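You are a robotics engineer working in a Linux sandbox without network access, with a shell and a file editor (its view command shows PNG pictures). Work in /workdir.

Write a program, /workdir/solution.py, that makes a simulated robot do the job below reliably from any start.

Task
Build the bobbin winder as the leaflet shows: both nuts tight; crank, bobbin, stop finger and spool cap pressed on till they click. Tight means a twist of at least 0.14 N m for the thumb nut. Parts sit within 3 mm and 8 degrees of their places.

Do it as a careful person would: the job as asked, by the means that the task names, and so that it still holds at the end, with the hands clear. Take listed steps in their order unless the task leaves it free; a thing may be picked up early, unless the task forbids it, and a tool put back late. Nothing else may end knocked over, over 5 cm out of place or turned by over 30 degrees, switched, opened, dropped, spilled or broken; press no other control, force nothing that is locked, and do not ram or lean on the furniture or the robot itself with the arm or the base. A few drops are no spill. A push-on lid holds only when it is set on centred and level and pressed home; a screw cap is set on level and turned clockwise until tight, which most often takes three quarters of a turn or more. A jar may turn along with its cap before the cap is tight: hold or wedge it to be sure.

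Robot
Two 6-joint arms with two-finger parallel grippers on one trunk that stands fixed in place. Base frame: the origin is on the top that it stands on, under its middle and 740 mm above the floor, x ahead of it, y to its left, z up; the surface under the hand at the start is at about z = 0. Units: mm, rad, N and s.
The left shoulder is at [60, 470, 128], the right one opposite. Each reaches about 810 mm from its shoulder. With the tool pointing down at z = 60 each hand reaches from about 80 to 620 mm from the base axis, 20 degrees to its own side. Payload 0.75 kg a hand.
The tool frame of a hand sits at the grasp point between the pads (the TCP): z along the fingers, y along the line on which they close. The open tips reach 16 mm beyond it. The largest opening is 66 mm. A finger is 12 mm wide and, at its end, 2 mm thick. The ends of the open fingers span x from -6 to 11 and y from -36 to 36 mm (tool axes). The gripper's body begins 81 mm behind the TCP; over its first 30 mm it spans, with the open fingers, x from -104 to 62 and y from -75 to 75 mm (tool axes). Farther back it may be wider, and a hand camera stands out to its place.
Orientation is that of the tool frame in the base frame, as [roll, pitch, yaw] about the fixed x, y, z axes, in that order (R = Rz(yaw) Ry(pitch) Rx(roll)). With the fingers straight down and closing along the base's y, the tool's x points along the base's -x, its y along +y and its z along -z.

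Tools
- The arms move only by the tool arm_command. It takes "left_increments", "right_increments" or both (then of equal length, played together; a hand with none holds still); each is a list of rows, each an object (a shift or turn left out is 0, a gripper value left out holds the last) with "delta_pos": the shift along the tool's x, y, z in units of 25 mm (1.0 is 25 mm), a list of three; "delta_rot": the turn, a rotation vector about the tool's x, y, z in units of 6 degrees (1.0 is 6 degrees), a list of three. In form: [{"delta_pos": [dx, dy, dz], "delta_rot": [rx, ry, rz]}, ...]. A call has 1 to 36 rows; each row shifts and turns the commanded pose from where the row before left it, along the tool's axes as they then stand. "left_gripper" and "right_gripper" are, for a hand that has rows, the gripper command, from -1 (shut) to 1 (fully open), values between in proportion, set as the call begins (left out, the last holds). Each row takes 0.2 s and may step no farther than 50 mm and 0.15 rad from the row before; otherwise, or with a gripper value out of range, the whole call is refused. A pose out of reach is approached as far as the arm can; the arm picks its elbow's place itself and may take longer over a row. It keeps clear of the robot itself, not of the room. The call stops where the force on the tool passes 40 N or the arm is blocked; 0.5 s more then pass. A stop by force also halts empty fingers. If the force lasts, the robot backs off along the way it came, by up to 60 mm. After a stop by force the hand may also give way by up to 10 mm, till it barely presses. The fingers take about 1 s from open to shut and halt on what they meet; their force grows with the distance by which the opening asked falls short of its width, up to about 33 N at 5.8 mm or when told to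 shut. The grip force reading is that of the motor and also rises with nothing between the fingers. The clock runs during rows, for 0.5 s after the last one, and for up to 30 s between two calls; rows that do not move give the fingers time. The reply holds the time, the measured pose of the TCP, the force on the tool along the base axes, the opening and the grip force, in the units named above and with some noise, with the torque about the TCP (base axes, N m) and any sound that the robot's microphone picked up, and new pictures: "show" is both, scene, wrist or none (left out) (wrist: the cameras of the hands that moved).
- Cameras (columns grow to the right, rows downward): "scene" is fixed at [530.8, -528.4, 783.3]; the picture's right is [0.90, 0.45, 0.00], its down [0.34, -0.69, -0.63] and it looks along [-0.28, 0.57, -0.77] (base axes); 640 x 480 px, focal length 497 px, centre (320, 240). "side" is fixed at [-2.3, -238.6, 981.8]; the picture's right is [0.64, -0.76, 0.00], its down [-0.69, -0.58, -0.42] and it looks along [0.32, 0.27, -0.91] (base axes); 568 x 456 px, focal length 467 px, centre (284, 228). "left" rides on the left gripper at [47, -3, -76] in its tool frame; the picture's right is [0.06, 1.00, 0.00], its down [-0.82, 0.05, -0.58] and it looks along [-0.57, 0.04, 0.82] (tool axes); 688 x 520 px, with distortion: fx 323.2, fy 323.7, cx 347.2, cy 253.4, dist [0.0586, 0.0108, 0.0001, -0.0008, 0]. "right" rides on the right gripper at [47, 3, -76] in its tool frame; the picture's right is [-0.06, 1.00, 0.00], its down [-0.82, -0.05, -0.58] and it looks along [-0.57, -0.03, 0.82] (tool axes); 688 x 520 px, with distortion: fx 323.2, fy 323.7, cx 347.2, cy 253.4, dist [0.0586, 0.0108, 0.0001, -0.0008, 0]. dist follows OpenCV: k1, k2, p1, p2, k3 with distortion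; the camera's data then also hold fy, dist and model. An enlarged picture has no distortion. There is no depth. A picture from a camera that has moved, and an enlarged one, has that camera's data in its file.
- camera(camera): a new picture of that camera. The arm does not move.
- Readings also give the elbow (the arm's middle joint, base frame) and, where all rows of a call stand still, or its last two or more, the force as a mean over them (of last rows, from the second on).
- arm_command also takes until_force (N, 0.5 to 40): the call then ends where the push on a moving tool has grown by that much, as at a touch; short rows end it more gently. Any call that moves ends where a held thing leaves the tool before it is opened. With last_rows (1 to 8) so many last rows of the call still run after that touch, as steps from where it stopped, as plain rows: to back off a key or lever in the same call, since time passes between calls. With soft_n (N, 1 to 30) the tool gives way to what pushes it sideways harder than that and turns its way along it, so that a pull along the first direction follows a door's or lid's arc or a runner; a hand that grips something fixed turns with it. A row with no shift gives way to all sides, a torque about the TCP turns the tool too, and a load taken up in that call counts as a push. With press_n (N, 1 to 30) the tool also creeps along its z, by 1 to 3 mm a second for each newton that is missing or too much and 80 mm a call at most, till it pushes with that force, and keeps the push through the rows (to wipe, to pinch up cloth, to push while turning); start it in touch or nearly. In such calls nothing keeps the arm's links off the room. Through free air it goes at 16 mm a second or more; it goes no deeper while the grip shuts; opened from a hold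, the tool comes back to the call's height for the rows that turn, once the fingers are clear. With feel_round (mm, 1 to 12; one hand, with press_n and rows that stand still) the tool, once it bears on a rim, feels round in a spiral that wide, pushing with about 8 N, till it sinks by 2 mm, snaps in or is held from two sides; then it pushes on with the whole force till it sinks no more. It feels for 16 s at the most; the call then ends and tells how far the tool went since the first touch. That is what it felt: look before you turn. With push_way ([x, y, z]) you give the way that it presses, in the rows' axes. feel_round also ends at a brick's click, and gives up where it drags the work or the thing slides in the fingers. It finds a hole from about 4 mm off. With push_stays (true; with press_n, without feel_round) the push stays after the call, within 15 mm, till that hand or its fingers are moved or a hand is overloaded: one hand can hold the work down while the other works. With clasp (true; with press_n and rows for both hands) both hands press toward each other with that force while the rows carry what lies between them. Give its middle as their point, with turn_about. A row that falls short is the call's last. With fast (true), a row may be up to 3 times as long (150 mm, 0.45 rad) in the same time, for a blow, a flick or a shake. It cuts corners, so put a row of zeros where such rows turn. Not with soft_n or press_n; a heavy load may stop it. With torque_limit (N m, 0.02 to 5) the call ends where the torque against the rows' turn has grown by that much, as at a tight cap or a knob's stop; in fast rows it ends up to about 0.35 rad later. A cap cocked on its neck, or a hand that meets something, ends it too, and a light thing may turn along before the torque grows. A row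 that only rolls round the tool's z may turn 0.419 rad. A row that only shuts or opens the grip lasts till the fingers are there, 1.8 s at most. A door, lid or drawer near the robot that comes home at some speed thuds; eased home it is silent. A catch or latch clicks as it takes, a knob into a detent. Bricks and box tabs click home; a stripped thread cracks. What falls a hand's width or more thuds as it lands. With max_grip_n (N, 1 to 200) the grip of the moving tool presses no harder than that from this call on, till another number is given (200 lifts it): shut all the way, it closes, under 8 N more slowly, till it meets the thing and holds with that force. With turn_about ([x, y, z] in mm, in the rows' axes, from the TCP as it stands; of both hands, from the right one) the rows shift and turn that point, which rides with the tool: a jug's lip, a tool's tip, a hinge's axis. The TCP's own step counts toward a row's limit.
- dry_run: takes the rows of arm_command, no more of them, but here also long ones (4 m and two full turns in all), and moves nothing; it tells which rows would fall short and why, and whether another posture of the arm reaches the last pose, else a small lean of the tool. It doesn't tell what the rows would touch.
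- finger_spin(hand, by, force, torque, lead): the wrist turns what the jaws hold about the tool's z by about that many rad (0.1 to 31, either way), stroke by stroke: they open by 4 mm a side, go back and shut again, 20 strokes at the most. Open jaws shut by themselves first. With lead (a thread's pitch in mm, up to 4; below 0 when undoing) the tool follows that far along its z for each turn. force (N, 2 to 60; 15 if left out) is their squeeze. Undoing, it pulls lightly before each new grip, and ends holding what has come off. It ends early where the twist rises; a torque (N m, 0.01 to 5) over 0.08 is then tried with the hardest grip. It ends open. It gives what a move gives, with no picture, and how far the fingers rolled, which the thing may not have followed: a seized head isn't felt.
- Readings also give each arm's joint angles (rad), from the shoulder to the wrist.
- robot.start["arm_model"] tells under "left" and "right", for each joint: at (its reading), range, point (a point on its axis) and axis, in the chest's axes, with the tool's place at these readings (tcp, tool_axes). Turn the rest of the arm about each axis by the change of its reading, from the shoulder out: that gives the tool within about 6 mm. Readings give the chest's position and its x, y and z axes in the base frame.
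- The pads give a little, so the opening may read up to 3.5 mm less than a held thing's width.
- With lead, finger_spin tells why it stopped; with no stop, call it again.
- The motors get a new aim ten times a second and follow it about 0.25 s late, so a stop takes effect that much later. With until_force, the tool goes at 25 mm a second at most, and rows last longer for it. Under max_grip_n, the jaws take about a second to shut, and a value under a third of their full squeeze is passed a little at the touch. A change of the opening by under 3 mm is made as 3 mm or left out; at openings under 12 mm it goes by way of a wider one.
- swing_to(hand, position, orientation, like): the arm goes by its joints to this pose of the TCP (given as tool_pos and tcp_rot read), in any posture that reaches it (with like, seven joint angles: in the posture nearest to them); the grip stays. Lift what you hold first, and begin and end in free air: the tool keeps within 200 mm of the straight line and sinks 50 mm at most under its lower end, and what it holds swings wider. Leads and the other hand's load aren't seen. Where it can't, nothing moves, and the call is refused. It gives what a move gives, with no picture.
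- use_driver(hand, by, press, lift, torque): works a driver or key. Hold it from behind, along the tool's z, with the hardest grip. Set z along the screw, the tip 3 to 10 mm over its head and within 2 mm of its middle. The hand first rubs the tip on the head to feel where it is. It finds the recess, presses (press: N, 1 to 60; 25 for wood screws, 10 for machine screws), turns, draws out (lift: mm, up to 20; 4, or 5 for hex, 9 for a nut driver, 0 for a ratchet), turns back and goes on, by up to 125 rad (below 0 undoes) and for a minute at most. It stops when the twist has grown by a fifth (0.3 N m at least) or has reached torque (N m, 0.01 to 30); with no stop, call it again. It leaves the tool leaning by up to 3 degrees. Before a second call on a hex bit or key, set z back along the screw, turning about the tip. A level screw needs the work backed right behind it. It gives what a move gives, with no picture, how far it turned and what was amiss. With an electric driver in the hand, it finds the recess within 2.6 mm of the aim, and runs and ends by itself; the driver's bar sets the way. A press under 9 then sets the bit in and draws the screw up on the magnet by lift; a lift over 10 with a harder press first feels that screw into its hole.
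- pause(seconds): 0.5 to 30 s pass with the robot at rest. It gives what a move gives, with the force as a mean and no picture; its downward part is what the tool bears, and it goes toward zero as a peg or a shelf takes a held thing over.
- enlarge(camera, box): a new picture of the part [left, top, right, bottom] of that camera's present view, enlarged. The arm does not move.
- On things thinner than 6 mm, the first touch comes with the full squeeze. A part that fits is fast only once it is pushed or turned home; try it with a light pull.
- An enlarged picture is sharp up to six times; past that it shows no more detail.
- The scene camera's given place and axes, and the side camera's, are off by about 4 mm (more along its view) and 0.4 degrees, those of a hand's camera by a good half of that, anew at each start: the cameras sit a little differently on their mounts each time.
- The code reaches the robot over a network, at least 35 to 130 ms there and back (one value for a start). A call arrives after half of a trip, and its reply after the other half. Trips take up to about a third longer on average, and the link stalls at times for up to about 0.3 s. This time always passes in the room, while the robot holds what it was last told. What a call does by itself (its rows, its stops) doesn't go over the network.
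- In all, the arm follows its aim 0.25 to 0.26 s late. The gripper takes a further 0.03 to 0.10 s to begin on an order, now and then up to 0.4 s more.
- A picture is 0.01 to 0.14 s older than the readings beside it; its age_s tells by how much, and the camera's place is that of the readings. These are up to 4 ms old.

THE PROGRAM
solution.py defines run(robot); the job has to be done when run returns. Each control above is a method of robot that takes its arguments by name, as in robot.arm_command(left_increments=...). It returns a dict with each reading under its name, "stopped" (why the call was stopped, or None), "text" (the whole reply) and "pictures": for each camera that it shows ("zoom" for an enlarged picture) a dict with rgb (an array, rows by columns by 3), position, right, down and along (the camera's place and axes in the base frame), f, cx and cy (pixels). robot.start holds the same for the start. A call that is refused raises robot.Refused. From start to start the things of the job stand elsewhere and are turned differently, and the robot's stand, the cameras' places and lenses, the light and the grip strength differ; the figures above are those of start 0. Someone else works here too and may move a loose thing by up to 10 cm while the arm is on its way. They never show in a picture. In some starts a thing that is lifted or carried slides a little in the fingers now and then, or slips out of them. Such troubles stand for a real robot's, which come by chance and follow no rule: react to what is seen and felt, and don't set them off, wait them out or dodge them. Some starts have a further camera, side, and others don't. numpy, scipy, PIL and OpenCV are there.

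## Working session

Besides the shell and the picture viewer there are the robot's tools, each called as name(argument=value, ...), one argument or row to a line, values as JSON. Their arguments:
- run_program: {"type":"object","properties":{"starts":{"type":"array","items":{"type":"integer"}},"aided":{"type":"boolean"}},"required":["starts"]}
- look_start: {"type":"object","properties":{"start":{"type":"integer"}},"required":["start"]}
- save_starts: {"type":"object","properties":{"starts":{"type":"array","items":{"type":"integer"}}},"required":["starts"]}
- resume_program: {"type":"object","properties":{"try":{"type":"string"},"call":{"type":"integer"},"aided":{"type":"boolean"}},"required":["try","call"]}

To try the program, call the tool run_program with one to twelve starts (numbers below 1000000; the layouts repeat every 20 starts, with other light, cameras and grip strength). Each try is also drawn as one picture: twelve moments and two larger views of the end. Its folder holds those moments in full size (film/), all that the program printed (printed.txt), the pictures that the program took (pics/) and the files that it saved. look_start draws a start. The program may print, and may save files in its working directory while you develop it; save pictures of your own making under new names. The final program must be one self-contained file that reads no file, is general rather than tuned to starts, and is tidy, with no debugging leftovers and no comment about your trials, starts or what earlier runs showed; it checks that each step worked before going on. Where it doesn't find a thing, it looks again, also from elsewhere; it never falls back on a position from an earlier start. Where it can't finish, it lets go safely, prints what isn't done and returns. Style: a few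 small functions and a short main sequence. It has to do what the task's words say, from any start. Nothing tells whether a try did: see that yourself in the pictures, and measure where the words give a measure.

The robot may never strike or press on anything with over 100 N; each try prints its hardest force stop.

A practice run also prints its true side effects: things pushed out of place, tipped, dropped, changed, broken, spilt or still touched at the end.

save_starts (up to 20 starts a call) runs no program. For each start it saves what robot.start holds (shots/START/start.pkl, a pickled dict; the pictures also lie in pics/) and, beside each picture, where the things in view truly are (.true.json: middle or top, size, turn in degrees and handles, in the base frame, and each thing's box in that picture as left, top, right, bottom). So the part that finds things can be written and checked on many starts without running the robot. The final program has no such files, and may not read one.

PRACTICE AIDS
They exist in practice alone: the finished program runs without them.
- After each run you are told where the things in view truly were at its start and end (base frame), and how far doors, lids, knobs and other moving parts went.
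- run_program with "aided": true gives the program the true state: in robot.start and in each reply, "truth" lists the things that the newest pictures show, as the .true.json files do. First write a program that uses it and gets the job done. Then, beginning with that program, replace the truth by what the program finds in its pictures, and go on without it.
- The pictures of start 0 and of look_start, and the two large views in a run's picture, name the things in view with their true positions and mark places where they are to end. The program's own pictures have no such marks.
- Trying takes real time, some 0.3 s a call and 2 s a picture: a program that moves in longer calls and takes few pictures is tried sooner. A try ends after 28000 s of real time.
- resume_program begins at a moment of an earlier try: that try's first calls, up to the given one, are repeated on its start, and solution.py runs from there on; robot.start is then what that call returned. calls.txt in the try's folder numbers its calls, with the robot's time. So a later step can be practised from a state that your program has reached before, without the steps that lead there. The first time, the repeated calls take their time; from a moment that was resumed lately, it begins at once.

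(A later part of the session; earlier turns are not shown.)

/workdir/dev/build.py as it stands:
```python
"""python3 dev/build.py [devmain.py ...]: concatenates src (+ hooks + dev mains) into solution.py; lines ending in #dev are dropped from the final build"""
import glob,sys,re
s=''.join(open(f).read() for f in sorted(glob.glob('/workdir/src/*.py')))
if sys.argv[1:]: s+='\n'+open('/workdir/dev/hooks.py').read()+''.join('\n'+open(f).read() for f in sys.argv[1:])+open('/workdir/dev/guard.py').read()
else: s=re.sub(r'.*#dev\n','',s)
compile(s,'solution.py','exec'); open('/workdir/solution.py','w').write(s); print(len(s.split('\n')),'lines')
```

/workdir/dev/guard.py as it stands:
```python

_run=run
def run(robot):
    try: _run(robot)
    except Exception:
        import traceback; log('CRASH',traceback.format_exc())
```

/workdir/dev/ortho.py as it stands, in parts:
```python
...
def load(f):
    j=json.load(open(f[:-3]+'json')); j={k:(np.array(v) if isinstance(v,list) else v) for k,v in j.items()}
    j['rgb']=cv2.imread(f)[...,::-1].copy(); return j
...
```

run_program(
  starts=[46,47,48,49,50,51,52,53,54,55],
)

```text
start 46: the program ran to its end; ended at 0 s after 0 calls; force stops 0; side effects: none; picture: runs/032_start46/film.png
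truly, at the start (base frame, mm): drive wheel middle [200.0, -366.0, 24.0], turned 61.0 degrees; idler hub middle [250.0, 251.0, 7.0], turned -20.0 degrees; rubber tyre middle [206.0, 186.0, 5.0], turned 107.0 degrees; spindle middle [397.0, 27.0, 23.0], turned -168.0 degrees; bridge plate middle [291.0, -60.0, 16.0], turned -76.0 degrees; spool pin middle [304.0, 76.0, 49.0], turned -86.0 degrees; felt pad middle [296.0, 180.0, 20.0], turned -86.0 degrees; thread spool middle [85.0, 149.0, 26.0], turned -137.0 degrees; thread guide middle [300.0, 128.0, 32.0], turned -86.0 degrees; thumb nut middle [385.0, -180.0, 7.0], turned -36.0 degrees; thumb nut middle [259.0, -215.0, 7.0], turned 132.0 degrees; crank middle [348.0, -355.0, 8.0], turned -112.0 degrees; bobbin middle [304.0, 237.0, 6.0], turned 50.0 degrees; stop finger middle [255.0, -297.0, 6.0], turned -87.0 degrees; spool cap middle [373.0, 104.0, 6.0], turned -149.0 degrees; pin rest middle [300.0, 128.0, 13.0], turned -86.0 degrees
truly, at the end (base frame, mm): drive wheel middle [200.0, -366.0, 24.0], turned 61.0 degrees; idler hub middle [250.0, 251.0, 7.0], turned -20.0 degrees; rubber tyre middle [206.0, 186.0, 5.0], turned 107.0 degrees; spindle middle [397.0, 27.0, 23.0], turned -168.0 degrees; bridge plate middle [291.0, -60.0, 16.0], turned -76.0 degrees; spool pin middle [304.0, 76.0, 49.0], turned -86.0 degrees; felt pad middle [296.0, 180.0, 20.0], turned -86.0 degrees; thread spool middle [85.0, 149.0, 26.0], turned -137.0 degrees; thread guide middle [300.0, 128.0, 32.0], turned -86.0 degrees; thumb nut middle [385.0, -180.0, 7.0], turned -36.0 degrees; thumb nut middle [259.0, -215.0, 7.0], turned 132.0 degrees; crank middle [348.0, -355.0, 8.0], turned -112.0 degrees; bobbin middle [304.0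, 237.0, 6.0], turned 50.0 degrees; stop finger middle [255.0, -297.0, 6.0], turned -87.0 degrees; spool cap middle [373.0, 104.0, 6.0], turned -149.0 degrees; pin rest middle [300.0, 128.0, 13.0], turned -86.0 degrees

start 47: the program ran to its end; ended at 0 s after 0 calls; force stops 0; side effects: none; picture: runs/032_start47/film.png
truly, at the start (base frame, mm): drive wheel middle [273.0, -411.0, 24.0], turned -28.0 degrees; idler hub middle [461.0, 238.0, 7.0], turned 114.0 degrees; rubber tyre middle [205.0, 328.0, 5.0], turned -120.0 degrees; spindle middle [326.0, 246.0, 23.0], turned -100.0 degrees; bridge plate middle [383.0, 69.0, 16.0], turned -87.0 degrees; spool pin middle [394.0, 209.0, 49.0], turned -92.0 degrees; felt pad middle [398.0, 313.0, 20.0], turned -92.0 degrees; thread spool middle [463.0, 437.0, 26.0], turned -65.0 degrees; thread guide middle [396.0, 261.0, 32.0], turned -92.0 degrees; thumb nut middle [150.0, -71.0, 7.0], turned 68.0 degrees; thumb nut middle [382.0, -239.0, 7.0], turned 37.0 degrees; crank middle [216.0, -213.0, 8.0], turned -85.0 degrees; bobbin middle [259.0, 250.0, 6.0], turned -51.0 degrees; stop finger middle [98.0, -298.0, 6.0], turned 23.0 degrees; spool cap middle [402.0, -77.0, 6.0], turned -22.0 degrees; winder base middle [270.0, 30.0, 29.0], turned -90.0 degrees
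truly, at the end (base frame, mm): drive wheel middle [273.0, -411.0, 24.0], turned -28.0 degrees; idler hub middle [461.0, 238.0, 7.0], turned 114.0 degrees; rubber tyre middle [205.0, 328.0, 5.0], turned -120.0 degrees; spindle middle [326.0, 246.0, 23.0], turned -100.0 degrees; bridge plate middle [383.0, 69.0, 16.0], turned -87.0 degrees; spool pin middle [394.0, 209.0, 49.0], turned -92.0 degrees; felt pad middle [398.0, 313.0, 20.0], turned -92.0 degrees; thread spool middle [463.0, 437.0, 26.0], turned -65.0 degrees; thread guide middle [396.0, 261.0, 32.0], turned -92.0 degrees; thumb nut middle [150.0, -71.0, 7.0], turned 68.0 degrees; thumb nut middle [382.0, -239.0, 7.0], turned 37.0 degrees; crank middle [216.0, -213.0, 8.0], turned -85.0 degrees; bobbin middle [259.0, 250.0, 6.0], turned -51.0 degrees; stop finger middle [98.0, -298.0, 6.0], turned 23.0 degrees; spool cap middle [402.0, -77.0, 6.0], turned -22.0 degrees; winder base middle [270.0, 30.0, 29.0], turned -90.0 degrees

start 48: the program ran to its end; ended at 0 s after 0 calls; force stops 0; side effects: none; picture: runs/032_start48/film.png
truly, at the start (base frame, mm): drive wheel middle [53.0, -250.0, 24.0], turned -92.0 degrees; idler hub middle [-11.0, 125.0, 7.0], turned 114.0 degrees; rubber tyre middle [123.0, 199.0, 5.0], turned -122.0 degrees; spindle middle [165.0, -240.0, 23.0], turned 83.0 degrees; bridge plate middle [273.0, -24.0, 16.0], turned -90.0 degrees; spool pin middle [220.0, 139.0, 49.0], turned -78.0 degrees; felt pad middle [198.0, 241.0, 20.0], turned -78.0 degrees; thread spool middle [314.0, 106.0, 26.0], turned 155.0 degrees; thread guide middle [209.0, 190.0, 32.0], turned -78.0 degrees; thumb nut middle [284.0, -337.0, 7.0], turned 31.0 degrees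; thumb nut middle [170.0, -411.0, 7.0], turned 6.0 degrees; crank middle [396.0, -403.0, 8.0], turned 165.0 degrees; bobbin middle [92.0, 315.0, 6.0], turned -126.0 degrees; stop finger middle [324.0, -217.0, 6.0], turned 155.0 degrees; spool cap middle [338.0, -3.0, 6.0], turned -117.0 degrees; bridge rest middle [273.0, -23.0, 6.0], turned -90.0 degrees
truly, at the end (base frame, mm): drive wheel middle [53.0, -250.0, 24.0], turned -92.0 degrees; idler hub middle [-11.0, 125.0, 7.0], turned 114.0 degrees; rubber tyre middle [123.0, 199.0, 5.0], turned -122.0 degrees; spindle middle [165.0, -240.0, 23.0], turned 83.0 degrees; bridge plate middle [273.0, -24.0, 16.0], turned -90.0 degrees; spool pin middle [220.0, 139.0, 49.0], turned -78.0 degrees; felt pad middle [198.0, 241.0, 20.0], turned -78.0 degrees; thread spool middle [314.0, 106.0, 26.0], turned 155.0 degrees; thread guide middle [209.0, 190.0, 32.0], turned -78.0 degrees; thumb nut middle [284.0, -337.0, 7.0], turned 31.0 degrees; thumb nut middle [170.0, -411.0, 7.0], turned 6.0 degrees; crank middle [396.0, -403.0, 8.0], turned 165.0 degrees; bobbin middle [92.0, 315.0, 6.0], turned -126.0 degrees; stop finger middle [324.0, -217.0, 6.0], turned 155.0 degrees; spool cap middle [338.0, -3.0, 6.0], turned -117.0 degrees; bridge rest middle [273.0, -23.0, 6.0], turned -90.0 degrees

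start 49: the program ran to its end; ended at 0 s after 0 calls; force stops 0; side effects: none; picture: runs/032_start49/film.png
truly, at the start (base frame, mm): drive wheel middle [101.0, -336.0, 24.0], turned -53.0 degrees; idler hub middle [432.0, 132.0, 7.0], turned -94.0 degrees; spindle middle [309.0, 69.0, 23.0], turned 159.0 degrees; bridge plate middle [365.0, -48.0, 16.0], turned -57.0 degrees; spool pin middle [357.0, 147.0, 49.0], turned -62.0 degrees; felt pad middle [309.0, 239.0, 20.0], turned -62.0 degrees; thread spool middle [229.0, 114.0, 26.0], turned -166.0 degrees; thread guide middle [333.0, 193.0, 32.0], turned -62.0 degrees; thumb nut middle [436.0, -274.0, 7.0], turned -139.0 degrees; thumb nut middle [282.0, -377.0, 7.0], turned 125.0 degrees; crank middle [361.0, -232.0, 8.0], turned -173.0 degrees; bobbin middle [420.0, 72.0, 6.0], turned 105.0 degrees; stop finger middle [45.0, -149.0, 6.0], turned -45.0 degrees; spool cap middle [180.0, -304.0, 6.0], turned -15.0 degrees; pin rest middle [333.0, 193.0, 13.0], turned -62.0 degrees; bridge rest middle [365.0, -47.0, 6.0], turned -57.0 degrees
truly, at the end (base frame, mm): drive wheel middle [101.0, -336.0, 24.0], turned -53.0 degrees; idler hub middle [432.0, 132.0, 7.0], turned -94.0 degrees; spindle middle [309.0, 69.0, 23.0], turned 159.0 degrees; bridge plate middle [365.0, -48.0, 16.0], turned -57.0 degrees; spool pin middle [357.0, 147.0, 49.0], turned -62.0 degrees; felt pad middle [309.0, 239.0, 20.0], turned -62.0 degrees; thread spool middle [229.0, 114.0, 26.0], turned -166.0 degrees; thread guide middle [333.0, 193.0, 32.0], turned -62.0 degrees; thumb nut middle [436.0, -274.0, 7.0], turned -139.0 degrees; thumb nut middle [282.0, -377.0, 7.0], turned 125.0 degrees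; crank middle [361.0, -232.0, 8.0], turned -173.0 degrees; bobbin middle [420.0, 72.0, 6.0], turned 105.0 degrees; stop finger middle [45.0, -149.0, 6.0], turned -45.0 degrees; spool cap middle [180.0, -304.0, 6.0], turned -15.0 degrees; pin rest middle [333.0, 193.0, 13.0], turned -62.0 degrees; bridge rest middle [365.0, -47.0, 6.0], turned -57.0 degrees

start 50: the program ran to its end; ended at 0 s after 0 calls; force stops 0; side effects: none; picture: runs/032_start50/film.png
truly, at the start (base frame, mm): drive wheel middle [138.0, -222.0, 24.0], turned 34.0 degrees; idler hub middle [253.0, 251.0, 7.0], turned 134.0 degrees; rubber tyre middle [352.0, 408.0, 5.0], turned 61.0 degrees; spindle middle [332.0, 333.0, 23.0], turned -73.0 degrees; bridge plate middle [393.0, 38.0, 16.0], turned -120.0 degrees; spool pin middle [423.0, 237.0, 49.0], turned -80.0 degrees; felt pad middle [405.0, 339.0, 20.0], turned -80.0 degrees; thread spool middle [103.0, 247.0, 26.0], turned -2.0 degrees; thread guide middle [414.0, 288.0, 32.0], turned -80.0 degrees; thumb nut middle [273.0, -317.0, 7.0], turned -127.0 degrees; thumb nut middle [293.0, -208.0, 7.0], turned 41.0 degrees; crank middle [363.0, -310.0, 8.0], turned 177.0 degrees; bobbin middle [184.0, 231.0, 6.0], turned 57.0 degrees; stop finger middle [143.0, -123.0, 6.0], turned 105.0 degrees; spool cap middle [387.0, -85.0, 6.0], turned 35.0 degrees; pin rest middle [414.0, 288.0, 13.0], turned -80.0 degrees
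truly, at the end (base frame, mm): drive wheel middle [138.0, -222.0, 24.0], turned 34.0 degrees; idler hub middle [253.0, 251.0, 7.0], turned 134.0 degrees; rubber tyre middle [352.0, 408.0, 5.0], turned 61.0 degrees; spindle middle [332.0, 333.0, 23.0], turned -73.0 degrees; bridge plate middle [393.0, 38.0, 16.0], turned -120.0 degrees; spool pin middle [423.0, 237.0, 49.0], turned -80.0 degrees; felt pad middle [405.0, 339.0, 20.0], turned -80.0 degrees; thread spool middle [103.0, 247.0, 26.0], turned -2.0 degrees; thread guide middle [414.0, 288.0, 32.0], turned -80.0 degrees; thumb nut middle [273.0, -317.0, 7.0], turned -127.0 degrees; thumb nut middle [293.0, -208.0, 7.0], turned 41.0 degrees; crank middle [363.0, -310.0, 8.0], turned 177.0 degrees; bobbin middle [184.0, 231.0, 6.0], turned 57.0 degrees; stop finger middle [143.0, -123.0, 6.0], turned 105.0 degrees; spool cap middle [387.0, -85.0, 6.0], turned 35.0 degrees; pin rest middle [414.0, 288.0, 13.0], turned -80.0 degrees

start 51: the program ran to its end; ended at 0 s after 0 calls; force stops 0; side effects: none; picture: runs/032_start51/film.png
truly, at the start (base frame, mm): drive wheel middle [90.0, -244.0, 24.0], turned -91.0 degrees; idler hub middle [290.0, 375.0, 7.0], turned -45.0 degrees; rubber tyre middle [121.0, 211.0, 5.0], turned -144.0 degrees; spindle middle [200.0, 403.0, 23.0], turned -134.0 degrees; bridge plate middle [324.0, 68.0, 16.0], turned -101.0 degrees; spool pin middle [411.0, 136.0, 49.0], turned -92.0 degrees; felt pad middle [415.0, 240.0, 20.0], turned -92.0 degrees; thread spool middle [290.0, 254.0, 26.0], turned 37.0 degrees; thread guide middle [413.0, 188.0, 32.0], turned -92.0 degrees; thumb nut middle [267.0, -144.0, 7.0], turned -52.0 degrees;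 thumb nut middle [312.0, -329.0, 7.0], turned 73.0 degrees; crank middle [403.0, -162.0, 8.0], turned -131.0 degrees; bobbin middle [124.0, 340.0, 6.0], turned 27.0 degrees; stop finger middle [256.0, -200.0, 6.0], turned -84.0 degrees; spool cap middle [170.0, -156.0, 6.0], turned 10.0 degrees; pin rest middle [413.0, 188.0, 13.0], turned -92.0 degrees
truly, at the end (base frame, mm): drive wheel middle [90.0, -244.0, 24.0], turned -91.0 degrees; idler hub middle [290.0, 375.0, 7.0], turned -45.0 degrees; rubber tyre middle [121.0, 211.0, 5.0], turned -144.0 degrees; spindle middle [200.0, 403.0, 23.0], turned -134.0 degrees; bridge plate middle [324.0, 68.0, 16.0], turned -101.0 degrees; spool pin middle [411.0, 136.0, 49.0], turned -92.0 degrees; felt pad middle [415.0, 240.0, 20.0], turned -92.0 degrees; thread spool middle [290.0, 254.0, 26.0], turned 37.0 degrees; thread guide middle [413.0, 188.0, 32.0], turned -92.0 degrees; thumb nut middle [267.0, -144.0, 7.0], turned -52.0 degrees; thumb nut middle [312.0, -329.0, 7.0], turned 73.0 degrees; crank middle [403.0, -162.0, 8.0], turned -131.0 degrees; bobbin middle [124.0, 340.0, 6.0], turned 27.0 degrees; stop finger middle [256.0, -200.0, 6.0], turned -84.0 degrees; spool cap middle [170.0, -156.0, 6.0], turned 10.0 degrees; pin rest middle [413.0, 188.0, 13.0], turned -92.0 degrees

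start 52: the program ran to its end; ended at 0 s after 0 calls; force stops 0; side effects: none; picture: runs/032_start52/film.png
truly, at the start (base frame, mm): drive wheel middle [41.0, -242.0, 24.0], turned -60.0 degrees; idler hub middle [439.0, 54.0, 7.0], turned -14.0 degrees; rubber tyre middle [412.0, 265.0, 5.0], turned -6.0 degrees; spindle middle [247.0, 230.0, 23.0], turned 58.0 degrees; bridge plate middle [414.0, -123.0, 16.0], turned -101.0 degrees; spool pin middle [362.0, 80.0, 49.0], turned -91.0 degrees; felt pad middle [365.0, 184.0, 20.0], turned -91.0 degrees; thread spool middle [170.0, 89.0, 26.0], turned -176.0 degrees; thread guide middle [364.0, 132.0, 32.0], turned -91.0 degrees; thumb nut middle [356.0, -19.0, 7.0], turned 172.0 degrees; thumb nut middle [215.0, -484.0, 7.0], turned 103.0 degrees; crank middle [248.0, -251.0, 8.0], turned -4.0 degrees; bobbin middle [217.0, 99.0, 6.0], turned 3.0 degrees; stop finger middle [331.0, -246.0, 6.0], turned -77.0 degrees; spool cap middle [269.0, -386.0, 6.0], turned 112.0 degrees; winder base middle [270.0, -70.0, 29.0], turned -90.0 degrees
truly, at the end (base frame, mm): drive wheel middle [41.0, -242.0, 24.0], turned -60.0 degrees; idler hub middle [439.0, 54.0, 7.0], turned -14.0 degrees; rubber tyre middle [412.0, 265.0, 5.0], turned -6.0 degrees; spindle middle [247.0, 230.0, 23.0], turned 58.0 degrees; bridge plate middle [414.0, -123.0, 16.0], turned -101.0 degrees; spool pin middle [362.0, 80.0, 49.0], turned -91.0 degrees; felt pad middle [365.0, 184.0, 20.0], turned -91.0 degrees; thread spool middle [170.0, 89.0, 26.0], turned -176.0 degrees; thread guide middle [364.0, 132.0, 32.0], turned -91.0 degrees; thumb nut middle [356.0, -19.0, 7.0], turned 172.0 degrees; thumb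 nut middle [215.0, -484.0, 7.0], turned 103.0 degrees; crank middle [248.0, -251.0, 8.0], turned -4.0 degrees; bobbin middle [217.0, 99.0, 6.0], turned 3.0 degrees; stop finger middle [331.0, -246.0, 6.0], turned -77.0 degrees; spool cap middle [269.0, -386.0, 6.0], turned 112.0 degrees; winder base middle [270.0, -70.0, 29.0], turned -90.0 degrees

start 53: the program ran to its end; ended at 0 s after 0 calls; force stops 0; side effects: none; picture: runs/032_start53/film.png
truly, at the start (base frame, mm): drive wheel middle [83.0, -249.0, 24.0], turned 139.0 degrees; idler hub middle [445.0, -35.0, 7.0], turned -82.0 degrees; rubber tyre middle [239.0, 315.0, 5.0], turned 20.0 degrees; spindle middle [242.0, 137.0, 23.0], turned -131.0 degrees; bridge plate middle [335.0, 23.0, 16.0], turned -112.0 degrees; spool pin middle [357.0, 173.0, 49.0], turned -88.0 degrees; felt pad middle [354.0, 277.0, 20.0], turned -88.0 degrees; thread spool middle [420.0, 306.0, 26.0], turned -165.0 degrees; thread guide middle [355.0, 225.0, 32.0], turned -88.0 degrees; thumb nut middle [317.0, -201.0, 7.0], turned -108.0 degrees; thumb nut middle [355.0, -289.0, 7.0], turned -175.0 degrees; crank middle [475.0, -297.0, 8.0], turned 18.0 degrees; bobbin middle [277.0, 230.0, 6.0], turned 36.0 degrees; stop finger middle [166.0, -205.0, 6.0], turned 98.0 degrees; spool cap middle [376.0, -113.0, 6.0], turned -83.0 degrees; bridge rest middle [335.0, 24.0, 6.0], turned -112.0 degrees
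truly, at the end (base frame, mm): drive wheel middle [83.0, -249.0, 24.0], turned 139.0 degrees; idler hub middle [445.0, -35.0, 7.0], turned -82.0 degrees; rubber tyre middle [239.0, 315.0, 5.0], turned 20.0 degrees; spindle middle [242.0, 137.0, 23.0], turned -131.0 degrees; bridge plate middle [335.0, 23.0, 16.0], turned -112.0 degrees; spool pin middle [357.0, 173.0, 49.0], turned -88.0 degrees; felt pad middle [354.0, 277.0, 20.0], turned -88.0 degrees; thread spool middle [420.0, 306.0, 26.0], turned -165.0 degrees; thread guide middle [355.0, 225.0, 32.0], turned -88.0 degrees; thumb nut middle [317.0, -201.0, 7.0], turned -108.0 degrees; thumb nut middle [355.0, -289.0, 7.0], turned -175.0 degrees; crank middle [475.0, -297.0, 8.0], turned 18.0 degrees; bobbin middle [277.0, 230.0, 6.0], turned 36.0 degrees; stop finger middle [166.0, -205.0, 6.0], turned 98.0 degrees; spool cap middle [376.0, -113.0, 6.0], turned -83.0 degrees; bridge rest middle [335.0, 24.0, 6.0], turned -112.0 degrees

start 54: the program ran to its end; ended at 0 s after 0 calls; force stops 0; side effects: none; picture: runs/032_start54/film.png
truly, at the start (base frame, mm): drive wheel middle [266.0, -149.0, 24.0], turned 174.0 degrees; idler hub middle [193.0, 212.0, 7.0], turned 165.0 degrees; rubber tyre middle [39.0, 161.0, 5.0], turned 73.0 degrees; spindle middle [368.0, -37.0, 23.0], turned 39.0 degrees; bridge plate middle [286.0, 32.0, 16.0], turned -97.0 degrees; spool pin middle [306.0, 171.0, 49.0], turned -97.0 degrees; felt pad middle [319.0, 274.0, 20.0], turned -97.0 degrees; thread spool middle [164.0, 349.0, 26.0], turned -69.0 degrees; thread guide middle [312.0, 223.0, 32.0], turned -97.0 degrees; thumb nut middle [364.0, -231.0, 7.0], turned -52.0 degrees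; thumb nut middle [268.0, -224.0, 7.0], turned 38.0 degrees; crank middle [-28.0, -252.0, 8.0], turned 136.0 degrees; bobbin middle [352.0, 96.0, 6.0], turned -38.0 degrees; stop finger middle [94.0, -4.0, 6.0], turned 4.0 degrees; spool cap middle [120.0, -294.0, 6.0], turned 34.0 degrees; leaflet middle [508.0, 49.0, 133.0], turned -91.0 degrees
truly, at the end (base frame, mm): drive wheel middle [266.0, -149.0, 24.0], turned 174.0 degrees; idler hub middle [193.0, 212.0, 7.0], turned 165.0 degrees; rubber tyre middle [39.0, 161.0, 5.0], turned 73.0 degrees; spindle middle [368.0, -37.0, 23.0], turned 39.0 degrees; bridge plate middle [286.0, 32.0, 16.0], turned -97.0 degrees; spool pin middle [306.0, 171.0, 49.0], turned -97.0 degrees; felt pad middle [319.0, 274.0, 20.0], turned -97.0 degrees; thread spool middle [164.0, 349.0, 26.0], turned -69.0 degrees; thread guide middle [312.0, 223.0, 32.0], turned -97.0 degrees; thumb nut middle [364.0, -231.0, 7.0], turned -52.0 degrees; thumb nut middle [268.0, -224.0, 7.0], turned 38.0 degrees; crank middle [-28.0, -252.0, 8.0], turned 136.0 degrees; bobbin middle [352.0, 96.0, 6.0], turned -38.0 degrees; stop finger middle [94.0, -4.0, 6.0], turned 4.0 degrees; spool cap middle [120.0, -294.0, 6.0], turned 34.0 degrees; leaflet middle [508.0, 49.0, 133.0], turned -91.0 degrees

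start 55: the program ran to its end; ended at 0 s after 0 calls; force stops 0; side effects: none; picture: runs/032_start55/film.png
truly, at the start (base frame, mm): drive wheel middle [216.0, -232.0, 24.0], turned -31.0 degrees; idler hub middle [508.0, 213.0, 7.0], turned 180.0 degrees; rubber tyre middle [425.0, 348.0, 5.0], turned -21.0 degrees; spindle middle [216.0, 182.0, 23.0], turned 152.0 degrees; bridge plate middle [323.0, -40.0, 16.0], turned -87.0 degrees; spool pin middle [423.0, 158.0, 49.0], turned -88.0 degrees; felt pad middle [420.0, 262.0, 20.0], turned -88.0 degrees; thread spool middle [-3.0, 105.0, 26.0], turned -172.0 degrees; thread guide middle [422.0, 210.0, 32.0], turned -88.0 degrees; thumb nut middle [128.0, -115.0, 7.0], turned 58.0 degrees; thumb nut middle [89.0, -314.0, 7.0], turned -37.0 degrees; crank middle [292.0, -342.0, 8.0], turned -68.0 degrees; bobbin middle [336.0, 92.0, 6.0], turned 126.0 degrees; stop finger middle [140.0, -221.0, 6.0], turned 35.0 degrees; spool cap middle [395.0, -227.0, 6.0], turned 157.0 degrees; bridge rest middle [323.0, -39.0, 6.0], turned -87.0 degrees
truly, at the end (base frame, mm): drive wheel middle [216.0, -232.0, 24.0], turned -31.0 degrees; idler hub middle [508.0, 213.0, 7.0], turned 180.0 degrees; rubber tyre middle [425.0, 348.0, 5.0], turned -21.0 degrees; spindle middle [216.0, 182.0, 23.0], turned 152.0 degrees; bridge plate middle [323.0, -40.0, 16.0], turned -87.0 degrees; spool pin middle [423.0, 158.0, 49.0], turned -88.0 degrees; felt pad middle [420.0, 262.0, 20.0], turned -88.0 degrees; thread spool middle [-3.0, 105.0, 26.0], turned -172.0 degrees; thread guide middle [422.0, 210.0, 32.0], turned -88.0 degrees; thumb nut middle [128.0, -115.0, 7.0], turned 58.0 degrees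; thumb nut middle [89.0, -314.0, 7.0], turned -37.0 degrees; crank middle [292.0, -342.0, 8.0], turned -68.0 degrees; bobbin middle [336.0, 92.0, 6.0], turned 126.0 degrees; stop finger middle [140.0, -221.0, 6.0], turned 35.0 degrees; spool cap middle [395.0, -227.0, 6.0], turned 157.0 degrees; bridge rest middle [323.0, -39.0, 6.0], turned -87.0 degrees
```

```bash
cd /workdir; cat runs/032_start46/log.txt
```

```text
START 09:51:07
CRASH Traceback (most recent call last):
  File "solution.py", line 1803, in run
    try: _run(robot)
         ~~~~^^^^^^^
  File "solution.py", line 1733, in run
    attempt(build, bench)
    ~~~~~~~^^^^^^^^^^^^^^
  File "solution.py", line 1723, in attempt
    step(bench, *arguments)
    ~~~~^^^^^^^^^^^^^^^^^^^
  File "solution.py", line 1712, in build
    park(arm)
    ~~~~^^^^^
  File "solution.py", line 943, in park
    arm.sync()
    ~~~~~~~~^^
  File "solution.py", line 583, in sync
    self.note(self.robot.swing_to(
              ~~~~~~~~~~~~~~~~~~~^
        hand=self.side, position=T[:3, 3].tolist(), like=np.insert(aim, 2, 0).tolist(),
        ^^^^^^^^^^^^^^^^^^^^^^^^^^^^^^^^^^^^^^^^^^^^^^^^^^^^^^^^^^^^^^^^^^^^^^^^^^^^^^^
        orientation=Rotation.from_matrix(T[:3, :3]).as_euler("xyz").tolist()))
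        ^^^^^^^^^^^^^^^^^^^^^^^^^^^^^^^^^^^^^^^^^^^^^^^^^^^^^^^^^^^^^^^^^^^^^
  File "solution.py", line 1752, in g
    s.n+=1; out=f(**kw); s.keep(out)
                ^
UnboundLocalError: cannot access local variable 'f' where it is not associated with a value
```

```bash
cd /workdir; export OMP_NUM_THREADS=1; sed -i "s/with open('trace.txt','a') as f: print(\(.*\),file=f)/with open('trace.txt','a') as tf: print(\1,file=tf)/" dev/hooks.py
cat > dev/smoke.py <<'E'
"""runs the built solution.py against a robot that never moves: must end without a crash"""
import pickle,os,tempfile
st=pickle.load(open('/workdir/shots/0/start.pkl','rb')); src=open('/workdir/solution.py').read(); os.chdir(tempfile.mkdtemp())
class R:
    start=st; Refused=KeyError
    def __getattr__(s,k): return lambda **kw: {**st,'stopped':None,'text':'','pictures':{**st['pictures'],'zoom':st['pictures']['right']}}
g={'__name__':'solution'}; exec(compile(src,'solution.py','exec'),g); g['run'](R())
if os.path.exists('log.txt'): print(open('log.txt').read()[-600:])
E
python3 dev/build.py dev/m_none.py; python3 -W ignore dev/smoke.py
```

```text
1806 lines
Stopped: the base was not found
Not fitted: drive wheel, idler hub, rubber tyre, spindle, bridge plate, thumb nut, thumb nut, bobbin, crank, stop finger, thread guide, spool pin, felt pad, thread spool, spool cap
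START 09:51:47
FAILED 24 the base was not found
END 0.0
```

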